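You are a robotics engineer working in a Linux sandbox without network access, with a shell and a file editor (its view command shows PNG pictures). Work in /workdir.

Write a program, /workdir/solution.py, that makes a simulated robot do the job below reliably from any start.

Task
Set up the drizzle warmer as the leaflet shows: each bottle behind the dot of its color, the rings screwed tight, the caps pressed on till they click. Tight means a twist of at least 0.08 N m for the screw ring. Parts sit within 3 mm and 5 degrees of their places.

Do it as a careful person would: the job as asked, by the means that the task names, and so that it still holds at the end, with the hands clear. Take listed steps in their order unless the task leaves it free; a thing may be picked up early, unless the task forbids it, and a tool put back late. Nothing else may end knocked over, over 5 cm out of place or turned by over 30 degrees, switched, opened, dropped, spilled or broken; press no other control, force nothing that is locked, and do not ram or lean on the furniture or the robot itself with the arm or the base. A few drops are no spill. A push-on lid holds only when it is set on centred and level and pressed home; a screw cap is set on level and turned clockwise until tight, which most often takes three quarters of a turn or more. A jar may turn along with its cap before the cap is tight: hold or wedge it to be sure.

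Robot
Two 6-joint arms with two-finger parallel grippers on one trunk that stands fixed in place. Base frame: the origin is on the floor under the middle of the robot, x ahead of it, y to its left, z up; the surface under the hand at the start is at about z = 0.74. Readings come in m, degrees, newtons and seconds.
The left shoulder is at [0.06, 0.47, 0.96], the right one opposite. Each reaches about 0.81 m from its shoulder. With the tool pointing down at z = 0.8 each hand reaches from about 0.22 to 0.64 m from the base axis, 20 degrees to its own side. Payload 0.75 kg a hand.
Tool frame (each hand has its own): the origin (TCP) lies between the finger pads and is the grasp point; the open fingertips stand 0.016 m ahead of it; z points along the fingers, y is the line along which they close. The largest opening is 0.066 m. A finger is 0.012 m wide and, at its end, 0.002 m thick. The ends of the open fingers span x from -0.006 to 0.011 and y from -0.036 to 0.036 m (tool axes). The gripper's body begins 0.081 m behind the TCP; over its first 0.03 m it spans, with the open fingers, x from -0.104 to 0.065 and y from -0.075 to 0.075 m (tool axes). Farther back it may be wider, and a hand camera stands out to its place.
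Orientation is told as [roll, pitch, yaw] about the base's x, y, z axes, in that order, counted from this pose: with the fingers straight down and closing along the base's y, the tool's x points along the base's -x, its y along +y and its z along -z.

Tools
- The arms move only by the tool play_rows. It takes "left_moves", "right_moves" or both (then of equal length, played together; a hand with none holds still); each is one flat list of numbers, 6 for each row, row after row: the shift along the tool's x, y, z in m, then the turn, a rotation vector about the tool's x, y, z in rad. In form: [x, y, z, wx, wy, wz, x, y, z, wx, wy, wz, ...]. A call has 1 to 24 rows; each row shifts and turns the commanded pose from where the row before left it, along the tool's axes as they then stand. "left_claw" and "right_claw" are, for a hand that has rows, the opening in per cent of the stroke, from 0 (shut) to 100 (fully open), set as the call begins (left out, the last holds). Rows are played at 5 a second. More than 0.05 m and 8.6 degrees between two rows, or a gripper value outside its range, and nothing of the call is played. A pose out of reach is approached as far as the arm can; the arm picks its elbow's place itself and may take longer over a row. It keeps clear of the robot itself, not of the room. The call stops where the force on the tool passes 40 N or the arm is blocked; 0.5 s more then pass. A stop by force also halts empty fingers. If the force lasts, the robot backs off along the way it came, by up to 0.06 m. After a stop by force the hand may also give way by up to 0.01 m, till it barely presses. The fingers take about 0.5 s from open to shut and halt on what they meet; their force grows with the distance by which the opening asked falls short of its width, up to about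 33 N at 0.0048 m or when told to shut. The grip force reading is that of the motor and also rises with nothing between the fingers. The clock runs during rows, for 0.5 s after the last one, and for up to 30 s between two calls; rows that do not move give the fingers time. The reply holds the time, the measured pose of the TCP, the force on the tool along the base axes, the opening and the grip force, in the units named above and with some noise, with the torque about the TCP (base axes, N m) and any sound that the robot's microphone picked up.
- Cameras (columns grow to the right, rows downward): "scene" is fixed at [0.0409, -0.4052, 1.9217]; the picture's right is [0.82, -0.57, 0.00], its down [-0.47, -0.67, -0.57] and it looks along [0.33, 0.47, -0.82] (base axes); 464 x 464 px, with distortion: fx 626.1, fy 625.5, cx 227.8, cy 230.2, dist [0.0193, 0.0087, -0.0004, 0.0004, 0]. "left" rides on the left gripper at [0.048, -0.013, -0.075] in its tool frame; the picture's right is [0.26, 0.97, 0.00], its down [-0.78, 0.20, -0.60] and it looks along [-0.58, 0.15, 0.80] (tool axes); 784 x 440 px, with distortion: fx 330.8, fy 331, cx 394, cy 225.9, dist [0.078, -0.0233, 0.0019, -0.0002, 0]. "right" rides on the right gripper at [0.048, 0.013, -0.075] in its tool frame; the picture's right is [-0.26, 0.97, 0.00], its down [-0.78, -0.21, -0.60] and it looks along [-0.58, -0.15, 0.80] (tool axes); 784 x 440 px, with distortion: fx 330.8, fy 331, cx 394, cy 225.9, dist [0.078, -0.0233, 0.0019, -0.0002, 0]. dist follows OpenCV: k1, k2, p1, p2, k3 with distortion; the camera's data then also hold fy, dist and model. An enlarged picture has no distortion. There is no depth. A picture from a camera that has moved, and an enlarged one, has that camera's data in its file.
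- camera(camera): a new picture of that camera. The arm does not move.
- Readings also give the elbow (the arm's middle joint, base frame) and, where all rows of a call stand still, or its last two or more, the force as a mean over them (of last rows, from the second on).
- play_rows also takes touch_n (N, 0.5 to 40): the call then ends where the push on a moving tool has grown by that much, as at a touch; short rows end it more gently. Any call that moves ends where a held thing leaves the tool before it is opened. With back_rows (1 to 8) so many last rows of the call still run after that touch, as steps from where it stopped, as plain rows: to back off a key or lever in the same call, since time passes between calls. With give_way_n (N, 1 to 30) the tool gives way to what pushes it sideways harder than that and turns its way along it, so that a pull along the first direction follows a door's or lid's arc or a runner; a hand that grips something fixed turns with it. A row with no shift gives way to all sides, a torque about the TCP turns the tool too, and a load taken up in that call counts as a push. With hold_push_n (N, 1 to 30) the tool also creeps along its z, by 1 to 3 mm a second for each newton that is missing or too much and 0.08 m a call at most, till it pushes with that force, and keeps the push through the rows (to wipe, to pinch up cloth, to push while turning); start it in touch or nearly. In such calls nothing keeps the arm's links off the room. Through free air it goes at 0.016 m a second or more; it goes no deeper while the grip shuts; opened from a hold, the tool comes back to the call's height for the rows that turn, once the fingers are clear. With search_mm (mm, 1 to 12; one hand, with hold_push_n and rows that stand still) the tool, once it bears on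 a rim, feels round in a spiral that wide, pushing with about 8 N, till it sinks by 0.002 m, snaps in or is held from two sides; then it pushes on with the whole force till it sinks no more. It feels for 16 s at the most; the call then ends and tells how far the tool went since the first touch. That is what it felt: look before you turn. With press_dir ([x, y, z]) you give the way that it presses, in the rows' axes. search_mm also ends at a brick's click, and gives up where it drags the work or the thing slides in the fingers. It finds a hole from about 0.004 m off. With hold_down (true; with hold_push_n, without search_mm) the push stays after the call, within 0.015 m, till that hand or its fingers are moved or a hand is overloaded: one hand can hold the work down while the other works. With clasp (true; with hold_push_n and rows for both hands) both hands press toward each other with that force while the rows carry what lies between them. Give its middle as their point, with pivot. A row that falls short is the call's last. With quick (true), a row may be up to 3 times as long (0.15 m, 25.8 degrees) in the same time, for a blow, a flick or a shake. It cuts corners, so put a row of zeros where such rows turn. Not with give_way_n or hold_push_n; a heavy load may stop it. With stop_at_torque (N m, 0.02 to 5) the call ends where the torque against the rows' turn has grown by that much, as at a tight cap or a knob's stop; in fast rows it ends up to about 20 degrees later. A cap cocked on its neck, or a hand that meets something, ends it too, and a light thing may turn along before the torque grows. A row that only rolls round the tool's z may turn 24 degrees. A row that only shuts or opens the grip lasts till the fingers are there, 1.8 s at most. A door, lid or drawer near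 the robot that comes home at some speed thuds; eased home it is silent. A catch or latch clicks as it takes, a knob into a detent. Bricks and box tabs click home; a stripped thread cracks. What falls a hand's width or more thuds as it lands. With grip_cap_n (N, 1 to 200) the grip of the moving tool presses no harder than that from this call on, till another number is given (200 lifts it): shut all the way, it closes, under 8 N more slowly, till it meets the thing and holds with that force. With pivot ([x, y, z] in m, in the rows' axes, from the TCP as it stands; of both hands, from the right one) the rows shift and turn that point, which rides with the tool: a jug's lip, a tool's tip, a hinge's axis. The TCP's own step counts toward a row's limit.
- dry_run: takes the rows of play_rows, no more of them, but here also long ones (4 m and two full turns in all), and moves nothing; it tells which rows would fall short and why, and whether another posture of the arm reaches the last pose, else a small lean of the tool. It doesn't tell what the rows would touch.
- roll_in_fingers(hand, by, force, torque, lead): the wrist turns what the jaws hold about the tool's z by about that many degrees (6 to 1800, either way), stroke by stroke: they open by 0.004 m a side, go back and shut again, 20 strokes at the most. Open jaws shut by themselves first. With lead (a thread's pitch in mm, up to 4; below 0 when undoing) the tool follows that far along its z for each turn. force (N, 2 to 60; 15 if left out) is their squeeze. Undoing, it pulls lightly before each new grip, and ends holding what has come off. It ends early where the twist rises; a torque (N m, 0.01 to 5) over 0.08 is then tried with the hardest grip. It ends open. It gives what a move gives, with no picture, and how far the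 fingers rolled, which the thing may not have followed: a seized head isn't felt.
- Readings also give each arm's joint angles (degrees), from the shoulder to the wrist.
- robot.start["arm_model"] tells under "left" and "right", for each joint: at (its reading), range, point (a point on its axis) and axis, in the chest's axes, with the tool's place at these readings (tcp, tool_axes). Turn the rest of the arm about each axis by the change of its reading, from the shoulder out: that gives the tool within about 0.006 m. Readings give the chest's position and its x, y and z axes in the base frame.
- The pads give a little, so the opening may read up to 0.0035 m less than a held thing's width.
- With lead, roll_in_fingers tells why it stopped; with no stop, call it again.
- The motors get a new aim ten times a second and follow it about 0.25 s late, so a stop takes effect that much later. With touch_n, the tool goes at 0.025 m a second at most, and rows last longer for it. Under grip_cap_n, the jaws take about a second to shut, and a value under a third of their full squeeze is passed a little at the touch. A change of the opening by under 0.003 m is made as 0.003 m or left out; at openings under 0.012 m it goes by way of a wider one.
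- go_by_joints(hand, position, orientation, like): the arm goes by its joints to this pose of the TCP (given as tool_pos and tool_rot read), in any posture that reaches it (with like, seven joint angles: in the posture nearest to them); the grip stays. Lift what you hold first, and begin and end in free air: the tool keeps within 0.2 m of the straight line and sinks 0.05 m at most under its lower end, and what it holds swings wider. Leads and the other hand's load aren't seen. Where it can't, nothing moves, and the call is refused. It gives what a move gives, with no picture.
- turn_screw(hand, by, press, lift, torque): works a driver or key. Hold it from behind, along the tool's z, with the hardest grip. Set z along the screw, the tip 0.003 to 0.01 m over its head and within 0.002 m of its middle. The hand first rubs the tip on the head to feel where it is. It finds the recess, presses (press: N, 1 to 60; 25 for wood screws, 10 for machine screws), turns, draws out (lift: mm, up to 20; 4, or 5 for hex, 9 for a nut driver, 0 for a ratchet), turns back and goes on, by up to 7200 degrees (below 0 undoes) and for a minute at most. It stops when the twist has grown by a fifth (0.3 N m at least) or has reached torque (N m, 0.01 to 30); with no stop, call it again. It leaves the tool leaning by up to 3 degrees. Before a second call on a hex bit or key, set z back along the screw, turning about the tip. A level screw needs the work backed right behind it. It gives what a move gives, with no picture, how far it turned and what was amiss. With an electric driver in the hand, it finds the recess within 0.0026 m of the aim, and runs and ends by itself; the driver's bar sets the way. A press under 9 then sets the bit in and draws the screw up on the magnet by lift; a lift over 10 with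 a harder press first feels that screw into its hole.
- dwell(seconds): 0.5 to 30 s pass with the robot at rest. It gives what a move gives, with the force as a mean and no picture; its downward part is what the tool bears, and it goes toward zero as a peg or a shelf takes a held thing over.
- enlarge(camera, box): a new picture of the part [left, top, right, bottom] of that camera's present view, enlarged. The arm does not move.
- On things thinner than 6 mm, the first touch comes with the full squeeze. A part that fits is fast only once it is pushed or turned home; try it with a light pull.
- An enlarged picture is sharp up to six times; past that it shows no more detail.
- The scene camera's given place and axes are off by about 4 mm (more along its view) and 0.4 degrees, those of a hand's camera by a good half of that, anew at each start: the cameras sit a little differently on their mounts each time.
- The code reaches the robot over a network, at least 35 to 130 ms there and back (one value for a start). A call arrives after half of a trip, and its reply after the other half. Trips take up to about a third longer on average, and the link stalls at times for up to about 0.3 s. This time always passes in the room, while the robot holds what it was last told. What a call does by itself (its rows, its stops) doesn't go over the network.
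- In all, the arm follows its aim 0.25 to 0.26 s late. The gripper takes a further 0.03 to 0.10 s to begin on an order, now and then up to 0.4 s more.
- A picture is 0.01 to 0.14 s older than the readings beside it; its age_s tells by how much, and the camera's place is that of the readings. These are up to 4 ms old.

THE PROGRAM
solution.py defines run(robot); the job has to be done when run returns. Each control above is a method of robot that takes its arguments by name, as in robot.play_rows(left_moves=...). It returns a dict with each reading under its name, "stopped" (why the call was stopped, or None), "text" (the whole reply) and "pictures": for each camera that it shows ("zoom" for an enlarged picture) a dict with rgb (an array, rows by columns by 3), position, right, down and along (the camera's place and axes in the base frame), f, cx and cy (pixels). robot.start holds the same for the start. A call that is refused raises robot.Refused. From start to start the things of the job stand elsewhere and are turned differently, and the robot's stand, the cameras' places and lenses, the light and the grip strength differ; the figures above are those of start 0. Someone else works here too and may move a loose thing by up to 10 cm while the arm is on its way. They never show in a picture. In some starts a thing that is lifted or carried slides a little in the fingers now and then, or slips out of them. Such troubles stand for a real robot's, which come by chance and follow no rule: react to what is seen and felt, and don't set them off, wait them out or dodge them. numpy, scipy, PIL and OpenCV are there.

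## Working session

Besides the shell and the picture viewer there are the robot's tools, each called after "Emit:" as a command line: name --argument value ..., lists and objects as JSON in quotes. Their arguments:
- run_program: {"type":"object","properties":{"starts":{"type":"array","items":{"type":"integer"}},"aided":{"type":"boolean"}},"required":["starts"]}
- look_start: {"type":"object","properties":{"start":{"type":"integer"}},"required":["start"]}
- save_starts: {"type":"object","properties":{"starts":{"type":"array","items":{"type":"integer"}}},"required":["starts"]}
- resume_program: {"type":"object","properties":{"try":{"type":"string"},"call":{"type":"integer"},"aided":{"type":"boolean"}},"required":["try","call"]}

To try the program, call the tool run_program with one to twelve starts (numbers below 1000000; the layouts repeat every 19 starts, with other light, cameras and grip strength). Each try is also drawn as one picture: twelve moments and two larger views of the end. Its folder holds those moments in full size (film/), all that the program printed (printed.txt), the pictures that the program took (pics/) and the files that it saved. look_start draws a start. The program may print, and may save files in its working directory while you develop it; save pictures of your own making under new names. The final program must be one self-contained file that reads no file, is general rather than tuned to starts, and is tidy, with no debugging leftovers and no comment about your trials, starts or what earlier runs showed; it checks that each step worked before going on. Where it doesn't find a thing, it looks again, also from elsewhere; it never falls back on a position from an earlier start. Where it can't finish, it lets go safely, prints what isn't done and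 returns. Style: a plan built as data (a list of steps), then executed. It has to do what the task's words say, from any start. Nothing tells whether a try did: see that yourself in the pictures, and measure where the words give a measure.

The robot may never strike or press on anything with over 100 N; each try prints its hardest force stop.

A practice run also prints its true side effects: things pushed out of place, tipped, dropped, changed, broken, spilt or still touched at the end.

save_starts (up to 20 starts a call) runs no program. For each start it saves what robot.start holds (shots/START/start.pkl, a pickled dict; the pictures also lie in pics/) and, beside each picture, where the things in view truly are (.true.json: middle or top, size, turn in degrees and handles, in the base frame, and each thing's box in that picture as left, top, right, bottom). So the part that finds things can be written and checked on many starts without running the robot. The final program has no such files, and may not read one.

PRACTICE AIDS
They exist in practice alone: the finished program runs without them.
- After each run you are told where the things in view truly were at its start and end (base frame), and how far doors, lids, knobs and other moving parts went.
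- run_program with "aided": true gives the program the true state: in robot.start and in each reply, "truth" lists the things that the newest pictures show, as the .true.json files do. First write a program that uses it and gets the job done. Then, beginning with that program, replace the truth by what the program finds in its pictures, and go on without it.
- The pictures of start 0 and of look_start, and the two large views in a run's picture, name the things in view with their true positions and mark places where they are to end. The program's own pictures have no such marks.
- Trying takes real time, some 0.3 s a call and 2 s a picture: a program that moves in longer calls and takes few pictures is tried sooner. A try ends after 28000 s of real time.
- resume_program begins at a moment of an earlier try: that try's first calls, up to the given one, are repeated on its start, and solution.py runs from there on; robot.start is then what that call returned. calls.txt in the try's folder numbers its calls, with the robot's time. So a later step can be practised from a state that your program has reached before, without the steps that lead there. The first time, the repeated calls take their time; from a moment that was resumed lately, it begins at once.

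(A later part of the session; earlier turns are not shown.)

```bash
cd /workdir && cat src/30_arm.py src/40_calib.py
```

```text
# ---------------------------------------------------------------------------------------------
# One arm: calibrated pose, motion with friction compensation, gripper and camera
# ---------------------------------------------------------------------------------------------

STROKE = 0.066
ROW_SHIFT, ROW_TURN, MAX_ROWS = 0.048, 8.3 * DEG, 24
CAMERA_PLACE = np.array([0.048, -0.013, -0.075])
# Six joint offsets, four sags per unit of torque, then shift and turn of the camera and of the arm's foot.
ERROR_SPREAD = np.r_[[3 * DEG] * 6, np.array([0.02, 0.05, 0.1, 0.1]) * DEG,
                     [3 * MM] * 3, [0.3 * DEG] * 3, [2 * MM] * 3, [0.2 * DEG] * 3]
# A joint rests short of its aim by: a bias, a share of its load, and friction without and with load.
LAG_GUESS = np.array([[0, 0, 0.17, 0], [0, -0.11, 0.1, 0.08], [0, -0.09, 0.15, 0.06],
                      [0, 0, 0.1, 0], [0, 0, 0.15, 0], [0, 0, 0.15, 0]]) * DEG
LAG_SPREAD = np.array([0.1, 0.04, 0.1, 0.03]) * DEG
LAG_NOISE = 0.12 * DEG
RUN_UP = np.array([0, 1.2, 1.2, 0, 1.2, 0]) * DEG


class Arm(Linkage):
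    def __init__(self, robot, side):
        start, model = robot.start, robot.start["arm_model"][side]
        super().__init__(np.array(start["chest position"]).round(3) + model["point"][1])
        self.robot, self.side = robot, side
        mirror = 1 if side == "left" else -1
        self.signs = np.array([-mirror, 1, 1, -mirror, 1, -mirror])
        self.errors, self.finger_sights, self.table_tint = np.zeros(len(ERROR_SPREAD)), [], None
        self.read(start)
        self.aim = self.pose(self.q)
        picture = start["pictures"][side]
        axes = np.array([picture[k] for k in ("right", "down", "along")]).T
        self.mount = frame(CAMERA_PLACE * [1, mirror, 1], turn(rotvec(self.aim[:3, :3].T @ axes)))
        self.picture_size = np.array(picture["rgb"].shape[1::-1])
        self.lens = View(picture, self)
        self.lag_normal = np.tile(np.diag(LAG_SPREAD ** -2.0), (6, 1, 1))
        self.lag_moment = LAG_GUESS * LAG_SPREAD ** -2.0
        self.lag_fit, self.trim = LAG_GUESS.copy(), np.zeros(6)

    # -- state

    def read(self, reply):
        """Takes in a reply; the rounded joint and tool readings are merged into one posture."""
        self.reply = reply
        q = np.delete(reply[f"{self.side}_joint angles"], 2) * self.signs * DEG
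        axes = Rotation.from_euler("xyz", reply[f"{self.side}_tool_rot"], degrees=True).as_matrix()
        miss = difference(frame(reply[f"{self.side}_tool_pos"], axes @ DOWN), self.pose(q))
        weights = np.array([1 / (0.1 * MM)] * 3 + [1 / (0.1 * DEG)] * 3)
        slope = self.jacobian(q) * weights[:, None]
        self.q = q + np.linalg.solve(slope.T @ slope + np.eye(6) / (0.1 * DEG) ** 2, slope.T @ (miss * weights))
        self.opening = reply[f"{self.side}_width"]

    def joint_errors(self, q, errors):
        return errors[:6] + np.r_[0, errors[6:10], 0] * self.gravity(q)

    def stand(self, errors):
        return shifted(swung(np.eye(4), self.shoulder, errors[19:]), errors[16:19])

    def tool_pose(self, q, errors):
        return self.stand(errors) @ self.pose(q + self.joint_errors(q, errors))

    def camera_pose(self, q, errors):
        return self.tool_pose(q, errors) @ nudged(self.mount, errors[10:16])

    def sight_fingers(self, views):
        """Notes where the edges of the open fingers show; this pins the camera to the tool."""
        fits = [Fit(FINGERTIPS, v.tool, [v], freedoms((3, 3, 3), (0.2, 0.2, 0.2), v.tool[:3, :3])) for v in views]
        places = np.array([apply(inverse(fit.pose), view.eye) for fit, view in zip(fits, views)])
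        for fit, place in zip(fits, places):
            if fit.support > 0.6 and norm(place - np.median(places, axis=0)) < 0.6 * MM:
                outline = fit.outlines[0]
                gaps, clear = outline.nearest_edges(2)
                weights = (clear > 0.7) * (abs(gaps) < 0.8) / (0.2 * np.sqrt(len(gaps)))
                self.finger_sights.append((apply(inverse(fit.pose), outline.points),
                                           outline.normals * weights[:, None],
                                           outline.spots + gaps[:, None] * outline.normals))

    def fingertip_misses(self, errors):
        into_camera = inverse(nudged(self.mount, errors[10:16]))
        return np.concatenate([[0]] + [((self.lens.pixels(apply(into_camera, points)) - spots) * normals).sum(1)
                                       for points, normals, spots in self.finger_sights])

    @property
    def here(self):
        """The tool's true pose."""
        return self.tool_pose(self.q, self.errors)

    def readings_for(self, pose):
        q = self.joints(inverse(self.stand(self.errors)) @ pose)
        return q - self.joint_errors(q, self.errors)

    # -- friction

    def lag_terms(self, q, ways):
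        load = self.gravity(q)
        return np.c_[np.ones(6), load, ways, ways * abs(load)]

    def lag(self, q, ways):
        return (self.lag_terms(q, ways) * self.lag_fit).sum(1)

    def learn_lag(self, ways):
        terms, lag = self.lag_terms(self.q, ways), self.joints(self.aim) - self.q
        for j in np.nonzero((ways != 0) & (abs(lag - self.lag(self.q, ways)) < DEG))[0]:
            self.lag_normal[j] += np.outer(terms[j], terms[j]) / LAG_NOISE ** 2
            self.lag_moment[j] += terms[j] * lag[j] / LAG_NOISE ** 2
            self.lag_fit[j] = np.linalg.solve(self.lag_normal[j], self.lag_moment[j])

    # -- motion

    def play(self, aims, **options):
        """Sends the motors through these aims, one row each; returns False if the call was cut short."""
        rows, last = [], self.aim
        for pose in aims:
            twist = difference(pose, last)
            parts = int(max(norm(twist[:3]) / ROW_SHIFT, norm(twist[3:]) / ROW_TURN)) + 1
            for _ in range(parts):
                rows.append(np.r_[twist[:3] @ last[:3, :3], twist[3:] @ last[:3, :3]] / parts)
                last = nudged(last, twist / parts)
        self.aim = last
        for part in np.array_split(np.array(rows).round(7), -(-len(rows) // MAX_ROWS)):
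            self.read(self.robot.play_rows(**{f"{self.side}_moves": part.ravel().tolist()}, **options))
            if self.reply["stopped"]:
                self.aim = self.pose(self.q)
                return False
        return True

    def jump(self, q):
        """Goes to a posture by the joints; afterwards the motors' aim is known exactly."""
        aim = self.pose(q)
        angles = Rotation.from_matrix(aim[:3, :3] @ DOWN).as_euler("xyz", degrees=True)
        self.read(self.robot.go_by_joints(hand=self.side, position=aim[:3, 3].tolist(), orientation=angles.tolist(),
                                          like=np.insert(q * self.signs / DEG, 2, 0).tolist()))
        self.aim = aim

    def rest(self):
        """Aims the motors at where the arm is, so that it presses on nothing."""
        self.jump(self.q + self.lag(self.q, np.zeros(6)))

    def follow(self, path, **options):
        """Follows a list of joint readings, each joint led by what its friction holds back."""
        aims, ways, anchor = [], np.zeros(6), self.q.copy()
        travel = np.ptp(np.vstack([self.q, path]), axis=0)
        for q in path:
            moved = (abs(q - anchor) > 0.03 * DEG) & (travel > 0.1 * DEG)
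            ways = np.where(moved, np.sign(q - anchor), ways)
            anchor = np.where(moved, q, anchor)
            aims.append(self.pose(q + self.lag(q, ways)))
        self.play(aims, **options)
        return ways

    def line(self, start, end, pace):
        """Joint readings along a straight move that starts and ends gently."""
        twist = difference(end, start)
        rows = int(max(norm(twist[:3]) / pace, norm(twist[3:]) / (5.5 * DEG)) * 1.3) + 3
        return [self.readings_for(nudged(start, twist * s)) for s in eased(rows)]

    def move(self, pose, pace=0.03):
        before = self.q
        ways = self.follow(self.line(self.here, pose, pace))
        self.learn_lag(np.where(abs(self.q - before) > 2.5 * DEG, ways, 0))

    def slide(self, step, shares=(0.6, 0.9, 1.0), **options):
        """Shifts the motors' aim without turning it."""
        return self.play([shifted(self.aim, step * share) for share in shares], **options)

    def miss(self, pose, point):
        """From where a point of the tool is to where `pose` puts it."""
        return apply(pose, point) - apply(self.here, point)

    def drop(self, pose, top):
        """Comes down from `top` in one brisk move, after a run-up that takes the slack out of the joints."""
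        goal, start = self.readings_for(pose), self.readings_for(top)
        ways = np.where(self.readings_for(shifted(top, -10 * MM * Z)) < start, -1, 1) * (RUN_UP > 0)
        lead = self.lag(goal, ways) + self.trim
        for q in (start - ways * RUN_UP, start, goal):
            self.jump(q + lead)

    def settle(self, pose, top, point=np.zeros(3), tolerance=0.6 * MM):
        """Drops onto a pose in free air, trimming the joints until a point of the tool lands right."""
        self.trim = np.zeros(6)
        for gain in (0.9, 0.7, 0.5, 0.0):
            self.drop(pose, top)
            miss = norm(self.miss(pose, point))
            self.trim += gain * (self.readings_for(pose) - self.q) * (0.5 if miss < tolerance else 1)
            print("   settle", self.miss(pose, point) / MM)
            if miss < tolerance:
                break

    def lower(self, pose, point=np.zeros(3), press=4 * MM, stride=4 * MM):
        """Goes down to a pose, or until the aim is `press` farther than the tool; returns the height left."""
        owed = 0.0
        while True:
            miss = self.miss(pose, point)
            if miss[2] > -0.4 * MM or owed > press:
                return -miss[2]
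            step = min(stride, max(-miss[2], 1 * MM))
            if not self.slide(np.r_[np.clip(miss[:2], -MM, MM) * (owed < press / 2), -step], (0.5, 1.0)):
                return -self.miss(pose, point)[2]
            owed = max(owed + step - (self.miss(pose, point)[2] - miss[2]), 0)

    def grip(self, opening, force=200, rows=1):
        self.play([self.aim] * rows, grip_cap_n=force,
                  **{f"{self.side}_claw": float(np.clip(100 * opening / STROKE, 0, 100))})

    # -- camera

    def look(self, point=None, zoom=1.0):
        """A picture; with a point, an enlarged one around it."""
        if point is None:
            return View(self.robot.camera(camera=self.side)["pictures"][self.side], self)
        half = self.picture_size / zoom / 2
        local = apply(inverse(self.camera_pose(self.q, self.errors)), point)
        middle = np.clip(self.lens.pixels(local), half, self.picture_size - half)
        box = np.r_[middle - half, middle + half].round().astype(int).tolist()
        return View(self.robot.enlarge(camera=self.side, box=box)["pictures"]["zoom"], self)


def eased(rows):
    """Shares of the way at the end of each row, slow over the first two and the last three rows."""
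    index = np.arange(rows)
    speed = np.minimum(np.minimum((index + 1) / 2, ((rows - index) / 3) ** 1.5), 1)
    return np.cumsum(speed) / speed.sum()


# ---------------------------------------------------------------------------------------------
# Self-calibration: joint offsets, sag and camera mounts from features seen in many views
# ---------------------------------------------------------------------------------------------

VIEW_SCATTER = np.array([0.25 * MM] * 3 + [0.07 * DEG] * 3)
HEIGHT_SCATTER = 0.25 * MM


def features(view):
    """Places (normalised), descriptors and weights of the view's SIFT features."""
    if "features" not in view.cache:
        grey = cv2.cvtColor(view.rgb, cv2.COLOR_RGB2GRAY)
        finder = cv2.SIFT_create(nfeatures=900, contrastThreshold=0.015, enable_precise_upscale=True)
        points, looks = finder.detectAndCompute(grey, (~view.fingers).astype(np.uint8))
        if len(points) < 2:
            return np.zeros((0, 2)), np.zeros((0, 128)), np.zeros(0)
        view.cache["features"] = (view.normalised([p.pt for p in points]),
                                  np.sqrt(looks / looks.sum(1, keepdims=True)),
                                  view.focal[0] / np.maximum(1, np.array([p.size for p in points]) / 4))
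    return view.cache["features"]


def matches(first, second, gate):
    """Index pairs of features that look alike and whose rays meet within the angle `gate`."""
    (spots, looks, _), (other_spots, other_looks, _) = features(first), features(second)
    if not len(spots) or not len(other_spots):
        return []
    base = unit(second.eye - first.eye)
    rays, other_rays = (unit(np.c_[s, np.ones(len(s))] @ v.pose[:3, :3].T).astype(np.float32)
                        for s, v in ((spots, first), (other_spots, second)))
    meeting = abs(unit(np.cross(base, rays)).astype(np.float32) @ other_rays.T) < gate
    meeting &= (rays @ base + gate)[:, None] > other_rays @ base
    gaps = np.sqrt(np.maximum(2 - 2 * (looks @ other_looks.T) * meeting, 0))
    best, two = gaps.argmin(1), np.partition(gaps, 1, axis=1)
    a = np.nonzero((two[:, 0] < np.minimum(0.8 * two[:, 1], 0.5)) & (gaps.argmin(0)[best] == np.arange(len(best))))[0]
    if gate > DEG and len(a) >= 10:
        _, kept = cv2.findEssentialMat(spots[a], other_spots[best[a]], np.eye(3), cv2.RANSAC, 0.99, 0.003, 200)
        a = a[kept[:, 0] > 0] if kept is not None else []
    return [(i, best[i]) for i in a] if len(a) >= (10 if gate > DEG else 4) else []


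def triangulate(origins, directions):
    """The point nearest to several rays, and how firmly they fix it."""
    across = np.eye(3) - directions[:, :, None] * directions[:, None, :]
    total = across.sum(0)
    point = np.linalg.solve(total + 1e-9 * np.eye(3), np.einsum("nij,nj->i", across, origins))
    return point, np.linalg.eigvalsh(total)[0]


def feature_tracks(views, gate):
    """Scene points, and their sightings as rows (view, point, x, y, weight)."""
    found = [features(view) for view in views]
    starts = np.cumsum([0] + [len(f[0]) for f in found])
    links = np.array([(starts[i] + a, starts[j] + b)
                      for i, j in itertools.combinations(range(len(views)), 2)
                      for a, b in matches(views[i], views[j], gate)], int).reshape(-1, 2)
    graph = sparse.coo_matrix((np.ones(len(links)), links.T), shape=(starts[-1],) * 2)
    labels = sparse.csgraph.connected_components(graph, directed=False)[1]
    owner = np.repeat(np.arange(len(views)), np.diff(starts))
    spots, weights = np.vstack([f[0] for f in found]), np.concatenate([f[2] for f in found])
    poses = np.array([view.pose for view in views])
    points, sightings = [], []
    for label in np.nonzero(np.bincount(labels) >= 3)[0]:
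        members = np.nonzero(labels == label)[0]
        seen = poses[owner[members]]
        rays = unit(np.einsum("nij,nj->ni", seen[:, :3, :3], np.c_[spots[members], np.ones(len(members))]))
        point, firmness = triangulate(seen[:, :3, 3], rays)
        ahead = ((point - seen[:, :3, 3]) * rays).sum(1).min()
        if len(set(owner[members])) == len(members) and firmness > 0.02 and ahead > 0.08:
            sightings += [(owner[m], len(points), *spots[m], weights[m]) for m in members]
            points.append(point)
    return np.array(points).reshape(-1, 3), np.array(sightings).reshape(-1, 5)


def numeric_jacobian(function, values, step=1e-6):
    here = function(values)
    return np.array([(function(values + step * e) - here) / step for e in np.eye(len(values))]).T


def adjust_bundle(arms, views, points, sightings, heights=(), slack=1.0):
    """Fits the arms' errors and the scene points together; returns each sighting's miss in pixels.

    The last points have known `heights`; `slack` is how many pixels off the sightings may be at first.
    """
    size, count = len(ERROR_SPREAD), len(views)
    first_view = size * len(arms)
    which, point = sightings[:, 0].astype(int), sightings[:, 1].astype(int)
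    rows = np.arange(2 * len(which)).reshape(-1, 2, 1)
    scatter, known = np.zeros((count, 6)), slice(len(points) - len(heights), None)
    stiffness = np.r_[np.tile(ERROR_SPREAD, len(arms)), np.tile(VIEW_SCATTER, count)] ** -2.0

    def block(values, index, width):
        columns = index[:, None, None] * values.shape[2] + np.arange(values.shape[2])
        r, c = np.broadcast_arrays(rows, columns)
        return sparse.csr_matrix((values.ravel(), (r.ravel(), c.ravel())), shape=(rows.size, width))

    for scale in np.geomspace(slack, 0.4, int(4 * np.log(slack / 0.4))).tolist() + [0.4] * 5:
        spread = np.zeros((6 * count, first_view + 6 * count))
        spread[:, first_view:] = np.eye(6 * count)
        for i, view in enumerate(views):
            arm, at = view.arm, size * arms.index(view.arm)
            model = arm.camera_pose(view.joints, arm.errors)
            view.pose, view.tool = nudged(model, scatter[i]), arm.tool_pose(view.joints, arm.errors)
            spread[6 * i:6 * i + 6, at:at + size] = numeric_jacobian(
                lambda errors: difference(arm.camera_pose(view.joints, errors), model), arm.errors)
        poses = np.array([view.pose for view in views])[which]
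        offset = points[point] - poses[:, :3, 3]
        local = np.einsum("nij,ni->nj", poses[:, :3, :3], offset)
        depth = np.maximum(local[:, 2:], 0.03)
        miss = (local[:, :2] / depth - sightings[:, 2:4]) * sightings[:, 4:]
        weight = 1 / np.sqrt(1 + (miss ** 2).sum(1) / scale ** 2) / scale
        slope = np.concatenate([np.eye(2) / depth[:, None], (-local[:, :2] / depth ** 2)[..., None]], 2)
        slope = slope @ poses[:, :3, :3].transpose(0, 2, 1) * (sightings[:, 4] * weight)[:, None, None]
        by_view = block(np.concatenate([-slope, np.cross(slope, offset[:, None])], 2), which, 6 * count)
        by_point = block(slope, point, 3 * len(points))
        residual = (miss * weight[:, None]).ravel()
        normal = np.tile(100 * np.eye(3), (len(points), 1, 1))
        np.add.at(normal, point, slope.transpose(0, 2, 1) @ slope)
        pull = (by_point.T @ residual).reshape(-1, 3)
        normal[known, 2, 2] += HEIGHT_SCATTER ** -2
        pull[known, 2] += (points[known, 2] - heights) * HEIGHT_SCATTER ** -2
        solve_points = sparse.block_diag(list(np.linalg.inv(normal)), format="csr")
        coupling = by_view.T @ by_point
        reduced = (by_view.T @ by_view - coupling @ solve_points @ coupling.T).toarray()
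        gradient = by_view.T @ residual - coupling @ (solve_points @ pull.ravel())
        state = np.r_[np.concatenate([arm.errors for arm in arms]), scatter.ravel()]
        matrix = spread.T @ reduced @ spread + np.diag(stiffness)
        vector = spread.T @ gradient + stiffness * state
        for i, arm in enumerate(arms):
            own = slice(size * i, size * (i + 1))
            tip_slope = numeric_jacobian(arm.fingertip_misses, arm.errors)
            matrix[own, own] += tip_slope.T @ tip_slope
            vector[own] += tip_slope.T @ arm.fingertip_misses(arm.errors)
        change = -np.linalg.solve(matrix, vector)
        points -= (solve_points @ (pull.ravel() + coupling.T @ (spread @ change))).reshape(-1, 3)
        scatter += change[first_view:].reshape(-1, 6)
        for i, arm in enumerate(arms):
            arm.errors = arm.errors + change[size * i:size * (i + 1)]
    return np.linalg.norm(miss, axis=1)




def landmark_tracks(things, views):
    """Like feature_tracks, for marks on things whose shape is known."""
    points, sightings = [], []
    for thing in things:
        shape, marks = thing.kind.shape, apply(thing.pose, np.array(thing.kind.marks) * MM)
        lean = 0.3 * (shape.radius > 0.1)
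        freedom = freedoms((2, 2, 8 * lean), (lean, lean, 1 if thing.kind.period else 0))
        rows = []
        for view in best_views(views, thing.middle, 12, steep=0.6):
            fit = Fit(shape, thing.pose, [view], freedom, [t.solid for t in things if t is not thing and
                                                           t.covers(thing.middle, 0.1)], coarse=False)
            if fit.support > 0.5 and fit.share > 0.5:
                places = apply(fit.pose, np.array(thing.kind.marks) * MM)
                local = apply(inverse(view.pose), places)
                rows += [(views.index(view), len(points) + k, *(local[k, :2] / local[k, 2]), 1.5 * view.focal[0])
                         for k in np.nonzero(view.shows(places) & ~view.behind_fingers(places))[0]]
        points += list(marks)
        sightings += rows
    return np.array(points).reshape(-1, 3), np.array(sightings).reshape(-1, 5)
```

```bash
cd /workdir && cat src/45_map.py src/46_find.py exp/calall.py exp/t_find.py exp/x_survey.py
```

```text
# ---------------------------------------------------------------------------------------------
# Maps of the table, pieced together from many views
# ---------------------------------------------------------------------------------------------

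TINT_AXES = unit(np.array([[-1, 2, -1], [1, 0, -1.0]]))


class Grid:
    """Square cells over a patch of the table; rows run along y, columns along x."""

    def __init__(self, low, high, cell):
        self.low, self.cell = np.array(low[:2], float), cell
        self.size = np.ceil((np.array(high[:2]) - self.low) / (8 * cell)).astype(int) * 8
        self.shape = tuple(self.size[::-1])
        self.floor = self.points(TABLE)

    def points(self, height, stride=1):
        x, y = (low + (np.arange(0, n, stride) + (stride - 1) / 2) * self.cell for low, n in zip(self.low, self.size))
        return np.stack(np.broadcast_arrays(x, y[:, None], height), -1)

    def cells(self, points):
        """Row and column of points, clipped to the grid."""
        index = np.clip(np.rint((points[..., :2] - self.low) / self.cell).astype(int), 0, self.size - 1)
        return index[..., 1], index[..., 0]

    def under(self, thing, margin):
        """Mask of the cells that a thing covers."""
        reach = thing.kind.shape.radius + thing.kind.shape.height / 2 + margin
        (top, bottom), (left, right) = self.cells(thing.middle + np.array([[-reach], [reach]]))
        mask, window = np.zeros(self.shape, bool), np.s_[top:bottom + 1, left:right + 1]
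        mask[window] = thing.covers(self.floor[window], margin)
        return mask

    def grown(self, mask, margin):
        """A mask grown by a margin, or shrunk by a negative one."""
        if margin < 0:
            return ~self.grown(~mask, -margin)
        return cv2.distanceTransform((~mask).astype(np.uint8), cv2.DIST_L2, 5) * self.cell <= margin

    def warp(self, view, image, height):
        """An image of the view laid on a level plane, and how well the view sees each cell."""
        coarse = self.points(height, 4)
        away = view.eye - coarse
        span = np.linalg.norm(away, axis=-1)
        weight = np.clip(3 * away[..., 2] / span - 1.5, 0, 1) * np.minimum(view.focal[0] / span / 1000, 2) ** 2
        spots, weight = (cv2.resize(a.astype(np.float32), tuple(self.size))
                         for a in (view.project(coarse), weight * view.shows(coarse, 6)))
        clear = cv2.remap((~view.fingers).astype(np.uint8), spots, None, cv2.INTER_NEAREST)
        return cv2.remap(image, spots, None, cv2.INTER_LINEAR), weight * cv2.erode(clear, np.ones((5, 5)))


def log_colours(view):
    if "log" not in view.cache:
        view.cache["log"] = np.log(cv2.GaussianBlur(view.rgb.astype(np.float32), (0, 0), 0.8) + 12)
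    return view.cache["log"]


def edge_field(views, grid, height):
    """Edges that lie at this height in all views, as complex numbers: clearness and doubled direction."""
    field, total = np.zeros(grid.shape, np.complex64), np.full(grid.shape, 0.3, np.float32)
    add = np.ones((1, 3), np.float32)
    for view in views:
        image, weight = grid.warp(view, log_colours(view), height)
        dx, dy = (cv2.Sobel(image, cv2.CV_32F, i, 1 - i, scale=0.125 * MM / grid.cell) for i in (1, 0))
        xx, xy, yy = (cv2.transform(product, add) for product in (dx * dx, dx * dy, dy * dy))
        power = xx + yy
        sharp = weight * power / (cv2.dilate(power, np.ones((5, 5))) + 1e-9) / (power + (1.5 * view.faint) ** 2)
        field += (xx - yy) * sharp + 2j * (xy * sharp)
        total += weight
    return field / total


def tints(view):
    """Every pixel's colour without its brightness."""
    colours = log_colours(view)
    return colours - colours.mean(2, keepdims=True)


def table_tint(views):
    """The commonest tint on the table's plane in these views."""
    grid = Grid((0.3, -0.25), (0.6, 0.6), 4 * MM)
    seen = np.vstack([image[weight > 0.1] for image, weight in (grid.warp(v, tints(v), TABLE) for v in views)])[::7]
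    trials = seen[::len(seen) // 60]
    tint = max(trials, key=lambda t: (np.linalg.norm(seen - t, axis=1) < 0.04).sum())
    return np.median(seen[np.linalg.norm(seen - tint, axis=1) < 0.06], axis=0)


def bare_pixels(view):
    """1 where a picture shows smooth, table-coloured surface."""
    if "bare" not in view.cache:
        blur = max(1.0, view.focal[0] / 400)
        smooth = cv2.GaussianBlur(log_colours(view), (0, 0), blur)
        odd = np.linalg.norm((smooth - view.arm.table_tint) @ TINT_AXES.T / [0.055, 0.09], axis=2)
        rough = abs(smooth - cv2.GaussianBlur(smooth, (0, 0), 2 * blur)).max(2)
        bare = (odd < 1) & (cv2.blur(rough, (5, 5)) < 0.025)
        view.cache["bare"] = bare.astype(np.float32)
    return view.cache["bare"]


def blend(views, grid, layer, height):
    """The weighted mean of some layer of the views on a level plane, and the sum of the weights."""
    total, weights = 0, np.float32(1e-6)
    for view in views:
        image, weight = grid.warp(view, layer(view), height)
        total, weights = total + np.atleast_3d(image) * weight[..., None], weights + weight
    return np.squeeze(total / weights[..., None]), weights


# ---------------------------------------------------------------------------------------------
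# Finding things
# ---------------------------------------------------------------------------------------------

class Thing:
    def __init__(self, kind, pose):
        self.kind, self.pose = kind, pose
        self.colour, self.placed = None, False

    @property
    def middle(self):
        return apply(self.pose, Z * self.kind.shape.height / 2)

    @property
    def solid(self):
        return self.kind.shape, self.pose

    def covers(self, points, margin=0.0):
        """Whether points lie over the thing's bounding box, grown by a margin."""
        shape, offset = self.kind.shape, (np.asarray(points) - self.middle) * [1, 1, 0]
        if lean_of(self.pose) % np.pi < 20 * DEG and not self.kind.period:
            return np.linalg.norm(offset, axis=-1) < shape.radius + margin
        return np.all(abs(offset @ self.pose[:3, :3]) < np.r_[shape.half, shape.height / 2] + margin, axis=-1)


def best_views(views, point, count, steep=0.0):
    """The views that show a point largest and most steeply."""
    def worth(view):
        shown = view.shows(point, 10) and not view.behind_fingers(point[None])[0]
        rise = unit(view.eye - point)[2]
        return shown * (rise > steep) * min(view.scale(point), 3000) * rise ** 2
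    return [view for view in sorted(views, key=worth, reverse=True)[:count] if worth(view) > 0]


def on_table(pose, shape, shift, spin):
    """Freedoms of a thing that rests on the table."""
    return freedoms((shift, shift, 0.3), (0, 0, spin), lever=-pose[:3, 2] * shape.height / 2)


class Search:
    """Looks for things on a patch of the table by matching their outlines as seen from above."""

    def __init__(self, views, grid):
        self.views, self.grid, self.fields = views, grid, {}
        self.bare, self.seen = blend(views, grid, bare_pixels, TABLE)
        self.open = grid.grown((self.bare < 0.9) & (self.seen > 0.2), 8 * MM)
        self.ruled_out = np.zeros(grid.shape, bool)

    def rule_out(self, cells):
        self.ruled_out |= cells
        self.open &= ~cells

    def field(self, level, blur):
        if level not in self.fields:
            self.fields[level] = edge_field(self.views, self.grid, TABLE + level * 3 * MM)
        field = self.fields[level] * ~self.ruled_out
        return blur * (cv2.GaussianBlur(field.real, (0, 0), 0.7 * blur) + 1j * cv2.GaussianBlur(field.imag, (0, 0), 0.7 * blur))

    def guesses(self, kind, rest, count):
        """The poses at which the outline of a kind, resting this way, matches best."""
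        shape, grid = kind.shape, self.grid
        eye = apply(inverse(rest), [1e-4, 1e-4, 5])
        edges = shape.edges(eye, 1.5 * MM)
        points, tangents = (np.vstack([edge[k] for edge in edges]) for k in (0, 1))
        shown = np.nonzero(~shape.hides(points, eye) & (abs(tangents @ rest[2, :3]) < 0.8))[0]
        shown = shown[np.linspace(0, len(shown) - 1, min(len(shown), 70)).astype(int)]
        points, angles = apply(rest, points[shown]), heading((tangents[shown] @ rest[:3, :3].T).T)
        levels, level = np.unique(np.rint(points[:, 2] / (3 * MM)).astype(int), return_inverse=True)
        stride = 3 if shape.radius > 0.1 else 2 if shape.height > 0.05 else 1
        period = kind.period if abs(rest[2, 2]) > 0.9 else 2 * np.pi
        reach = np.linalg.norm(points[:, :2], axis=1).max()
        pad = int(reach / grid.cell) + 2
        fields = np.array([np.pad(self.field(k, stride), pad) for k in levels], np.complex64)
        rows, columns = np.nonzero(self.open[::stride, ::stride])
        centres = (rows * stride + pad) * fields.shape[2] + columns * stride + pad
        yaws = np.linspace(0, period, int(period * reach / (1.5 * (stride + 0.5) * grid.cell)) + 1, endpoint=False)
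        scores = np.zeros((len(yaws), len(centres)), np.float32)
        for score, yaw in zip(scores, yaws):
            steps = np.rint(points @ turn(Z * yaw).T / grid.cell).astype(int)
            for k, (dx, dy, _), angle in zip(level, steps, angles + yaw):
                score -= (fields[k].take(centres + dy * fields.shape[2] + dx) * np.complex64(np.exp(-2j * angle))).real
        best, found = scores.max(0, initial=0) / len(points), []
        while len(found) < count and best.max(initial=0) > 0.02:
            k = best.argmax()
            place = grid.floor[rows[k] * stride, columns[k] * stride]
            found.append((best[k], flat(*place, yaws[scores[:, k].argmax()]) @ rest))
            best[np.hypot(rows - rows[k], columns - columns[k]) * stride * grid.cell < 0.7 * shape.half.min()] = 0
        return found

    def tint_share(self, kind, pose):
        """How much of a thing's surface has the colour of its kind."""
        if kind.tint is None:
            return 1.0
        points = apply(pose, kind.shape.surface)
        points = points[points[:, 2] > points[:, 2].max() - 3 * MM]
        shares = []
        for view in best_views(self.views, points.mean(0), 4):
            u, v = np.clip(view.project(points), 0, view.size - 1).astype(int).T
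            tint = log_colours(view)[v, u] - view.arm.table_tint
            tint -= tint.mean(1, keepdims=True)
            shares.append(np.mean((unit(tint) @ kind.tint > 0.93) & (np.linalg.norm(tint, axis=1) > 0.18)))
        return np.median(shares) if shares else 0.0

    def find(self, kind, known, count, rests=None):
        """Up to `count` things of a kind that are not among the known ones, the likeliest first."""
        for thing in known:
            self.rule_out(self.grid.under(thing, 4 * MM))
        fits = []
        for rest in rests or kind.rests:
            for score, pose in self.guesses(kind, rest, count + (3 if kind.tint is not None or kind.shape.radius > 0.1 else 8)):
                thing = Thing(kind, pose)
                if self.tint_share(kind, pose) > 0.25:
                    spin = 0 if abs(rest[2, 2]) > 0.9 and not kind.period else 0.12 / max(kind.shape.radius, kind.shape.height / 2)
                    near = [other.solid for other in known if other.covers(thing.middle, kind.shape.radius + 0.04)]
                    fit = Fit(kind.shape, pose, best_views(self.views, thing.middle, 5),
                              on_table(pose, kind.shape, 1.5, spin), near, coarse=kind.shape.radius > 0.1)
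                    fits.append((fit.support, score, Thing(kind, fit.pose)))
        found = []
        for support, score, thing in sorted(fits, key=lambda f: -f[0]):
            if not any(other.covers(thing.middle, 3 * MM) for other in found):
                found.append(thing);thing.dbg=(support,score)
        return found[:count+1]
exec(open('/workdir/exp/dev.py').read())
import time
class Rb: pass
def raw(n):
    return pickle.load(open(glob.glob(f'/workdir/runs/0[23][089]_start{n}/log.pkl')[-1] if n>1 else f'/workdir/runs/028_start{n}/log.pkl','rb'))
def truths(D):
    T={}
    for l in D['log']:
        for t in l['r2']['truth']: T[t['name'],tuple(t['centre'])]=t
    return list(T.values())
def views(D,errs=None):
    r=Rb();r.start=D['start'];A={h:Arm(r,h) for h in('left','right')};V=[]
    if errs:
        for h in A: A[h].errors=errs[h]
    for l in D['log']:
        a=A[l['h']];a.read(l['r']);V.append(View(l['pic'],a))
    return A,V[:7]+V[8:]
if __name__=='__main__':
  for n in map(int,sys.argv[1:]):
    D=raw(n);A,V=views(D);t=time.time()
    for h,a in A.items(): a.sight_fingers([v for v in V if v.arm is a][:8])
    for gate,slack in((8*DEG,20),(.5*DEG,2)):
        t0=time.time();P,S=feature_tracks(V,gate);t1=time.time();m=adjust_bundle(list(A.values()),V,P,S,slack=slack)
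        cnt=np.bincount(S[m<1,0].astype(int),minlength=len(V))
        print(n,len(P),len(S),'med %.2f in %.2f t %.1f %.1f'%(np.median(m),(m<1).mean(),t1-t0,time.time()-t1),*cnt)
    for h,a in A.items(): print('   ',h,a.errors[:6]/DEG,a.errors[10:13]/MM,len(a.finger_sights),'%.2f'%np.std(a.fingertip_misses(a.errors)))
    good=np.bincount(S[:,1].astype(int),m>1.5)==0
    pickle.dump(dict(errs={h:a.errors for h,a in A.items()},poses=[v.pose for v in V],points=P[good],P=P,S=S),open(f'tmp/cal_{n}.pkl','wb'))
__name__='x';exec(open('/workdir/exp/calall.py').read())
NAMES={'warmer':'drizzle warmer','cover':'warmer cover','liner':'warmer liner','bottle':'bottle','ring':'screw ring','cap':'tip cap','thermometer':'candy thermometer','nozzle':'piping nozzle'}
def pair(t,T):
    c=[u for u in T if NAMES[t.kind.name] in u['name']]
    m=apply(t.pose,[0,-.0135,.025]) if t.kind.name=='warmer' else t.middle
    u=min(c,key=lambda u:norm(u['centre']-m)) if c else None
    return m,(u if u and norm(u['centre']-m)<.009 else None)
def err(t,T):
    m,u=pair(t,T)
    return 'X' if u is None else '%.0f'%(norm((u['centre']-m)[:2])/MM)+('!' if abs(u['tilt']-lean_of(t.pose)/DEG)>20 else '')
def rigid(things,T):
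    p=[(m,np.array(u['centre'])) for m,u in(pair(t,T) for t in things) if u];a=np.array([x[0][:2] for x in p]);b=np.array([x[1][:2] for x in p]);c=a-a.mean(0)
    J=np.vstack([np.c_[np.ones(len(a)),0*c[:,0],-c[:,1],c[:,0]],np.c_[0*c[:,0],np.ones(len(a)),c[:,0],c[:,1]]]);r=(a-b).T.ravel();x=np.linalg.lstsq(J,r)[0]
    return 'off %s yaw %.2f scale %.1f rms %.2f'%(x[:2]/MM,x[2]/DEG,x[3]*1000,np.std(r-J@x)/MM)
for n in map(int,sys.argv[1:]):
    D=raw(n);C=pickle.load(open(f'tmp/cal_{n}.pkl','rb'));A,V=views(D,C['errs']);T=truths(D);t0=time.time()
    for v,p in zip(V,C['poses']): v.pose=p
    for a in A.values(): a.table_tint=table_tint([v for v in V if v.arm is a]);a.sight_fingers([v for v in V if v.arm is a][:8])
    g=Grid((.16,-.36),(.8,.8),1.25*MM);S=Search(V,g);known=[];out=[]
    for k in KINDS.values():
        if k.name=='cap':
            r0=rigid(known,T);P2,S2=landmark_tracks([t for t in known if t.kind.marks],V);S2[:,1]+=len(C['P']);P=np.vstack([C['P'],P2]);z=P2[:,2]*0+[TABLE+m[2]*MM for t in known for m in t.kind.marks]
            m=adjust_bundle(list(A.values()),V,P,np.vstack([C['S'],S2]),z,3)
            for t in known: t.pose=Fit(t.kind.shape,flat(*t.pose[:2,3],TABLE,yaw_of(t.pose)),best_views(V,t.middle,6),on_table(t.pose,t.kind.shape,3,1)).pose
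            info='   %s -> %s dz %.2f n %d med %.2f'%(r0,rigid(known,T),np.std(P[-len(z):,2]-z)/MM,len(S2),np.median(m[-len(S2):]))
            info+='\n   '+' '.join(str(a.errors[16:]/np.r_[[MM]*3,[DEG]*3]) for a in A.values())
            S=Search(V,g);taken=np.any([g.under(t,.012) for t in known],0);S.rule_out(g.grown(g.grown((S.bare<.3)&~taken,-.028),.036))
        F=S.find(k,known,k.count,k.rests[:2 if k.name=='cap' else 1]);known+=F[:k.count]
        if k.name in('cap','thermometer','nozzle'): out.append(k.name[:3]+' '+' '.join(('|' if i==k.count else '')+'%s:%d/%d'%(err(t,T),t.dbg[0]*100,t.dbg[1]*100) for i,t in enumerate(F)))
    print(n,*out,'t%.0f'%(time.time()-t0));print(info,flush=True)
import pickle
SURVEY = {
    "left": [(0.26, 0.12, 1.08, -90, -20, 20), (0.30, 0.26, 1.00, -30, -20, 0), (0.26, 0.26, 1.04, 0, -10, -10),
             (0.30, 0.44, 1.00, -10, -10, -20), (0.44, 0.34, 1.04, 10, -20, 0), (0.48, 0.08, 1.08, 70, -10, -20),
             (0.48, 0.32, 1.04, 90, -20, -20), (0.52, 0.56, 1.04, 110, -20, 10), (0.32, 0.54, 1.00, 10, -10, 10),
             (0.56, 0.58, 1.08, -90, -20, 0), (0.60, 0.38, 1.05, -120, -20, 0), (0.56, 0.20, 1.08, -150, -20, 20),
             (0.48, 0.18, 1.08, -150, -20, 0), (0.26, 0.58, 1.00, -90, -10, 0)],
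    "right": [(0.54, -0.30, 1.06, 110, 10, 0), (0.48, -0.24, 1.04, 140, -10, 10), (0.48, -0.12, 1.04, 160, -20, 0),
              (0.38, -0.22, 1.08, 100, -10, -10), (0.26, -0.20, 1.00, 80, 0, 0), (0.36, -0.08, 1.00, 40, 0, -15),
              (0.26, 0.02, 1.00, 0, -10, 10), (0.44, -0.06, 1.08, -50, -20, 20)]}
def run(robot):
    arms={s:Arm(robot,s) for s in SURVEY};log=[]
    park=lambda a:a.jump(a.joints(hand_pose(a.shoulder+[.22,0,.1],0)))
    park(arms['right'])
    for s,a in arms.items():
        for x,y,z,yaw,tilt,lean in SURVEY[s]:
            T=frame((x,y,z),turn(Z*yaw*DEG)@turn(X*lean*DEG)@turn(-Y*tilt*DEG)@DOWN);a.jump(a.joints(T))
            r=robot.camera(camera=s);log.append(dict(h=s,r={k:v for k,v in a.reply.items() if k!='pictures'},r2={k:v for k,v in r.items() if k!='pictures'},pic=r['pictures'][s]))
        park(a)
    print(a.reply['clock'],[l['r']['stopped'] for l in log if l['r']['stopped']])
    pickle.dump(dict(start=robot.start,log=log),open('log.pkl','wb'))
```

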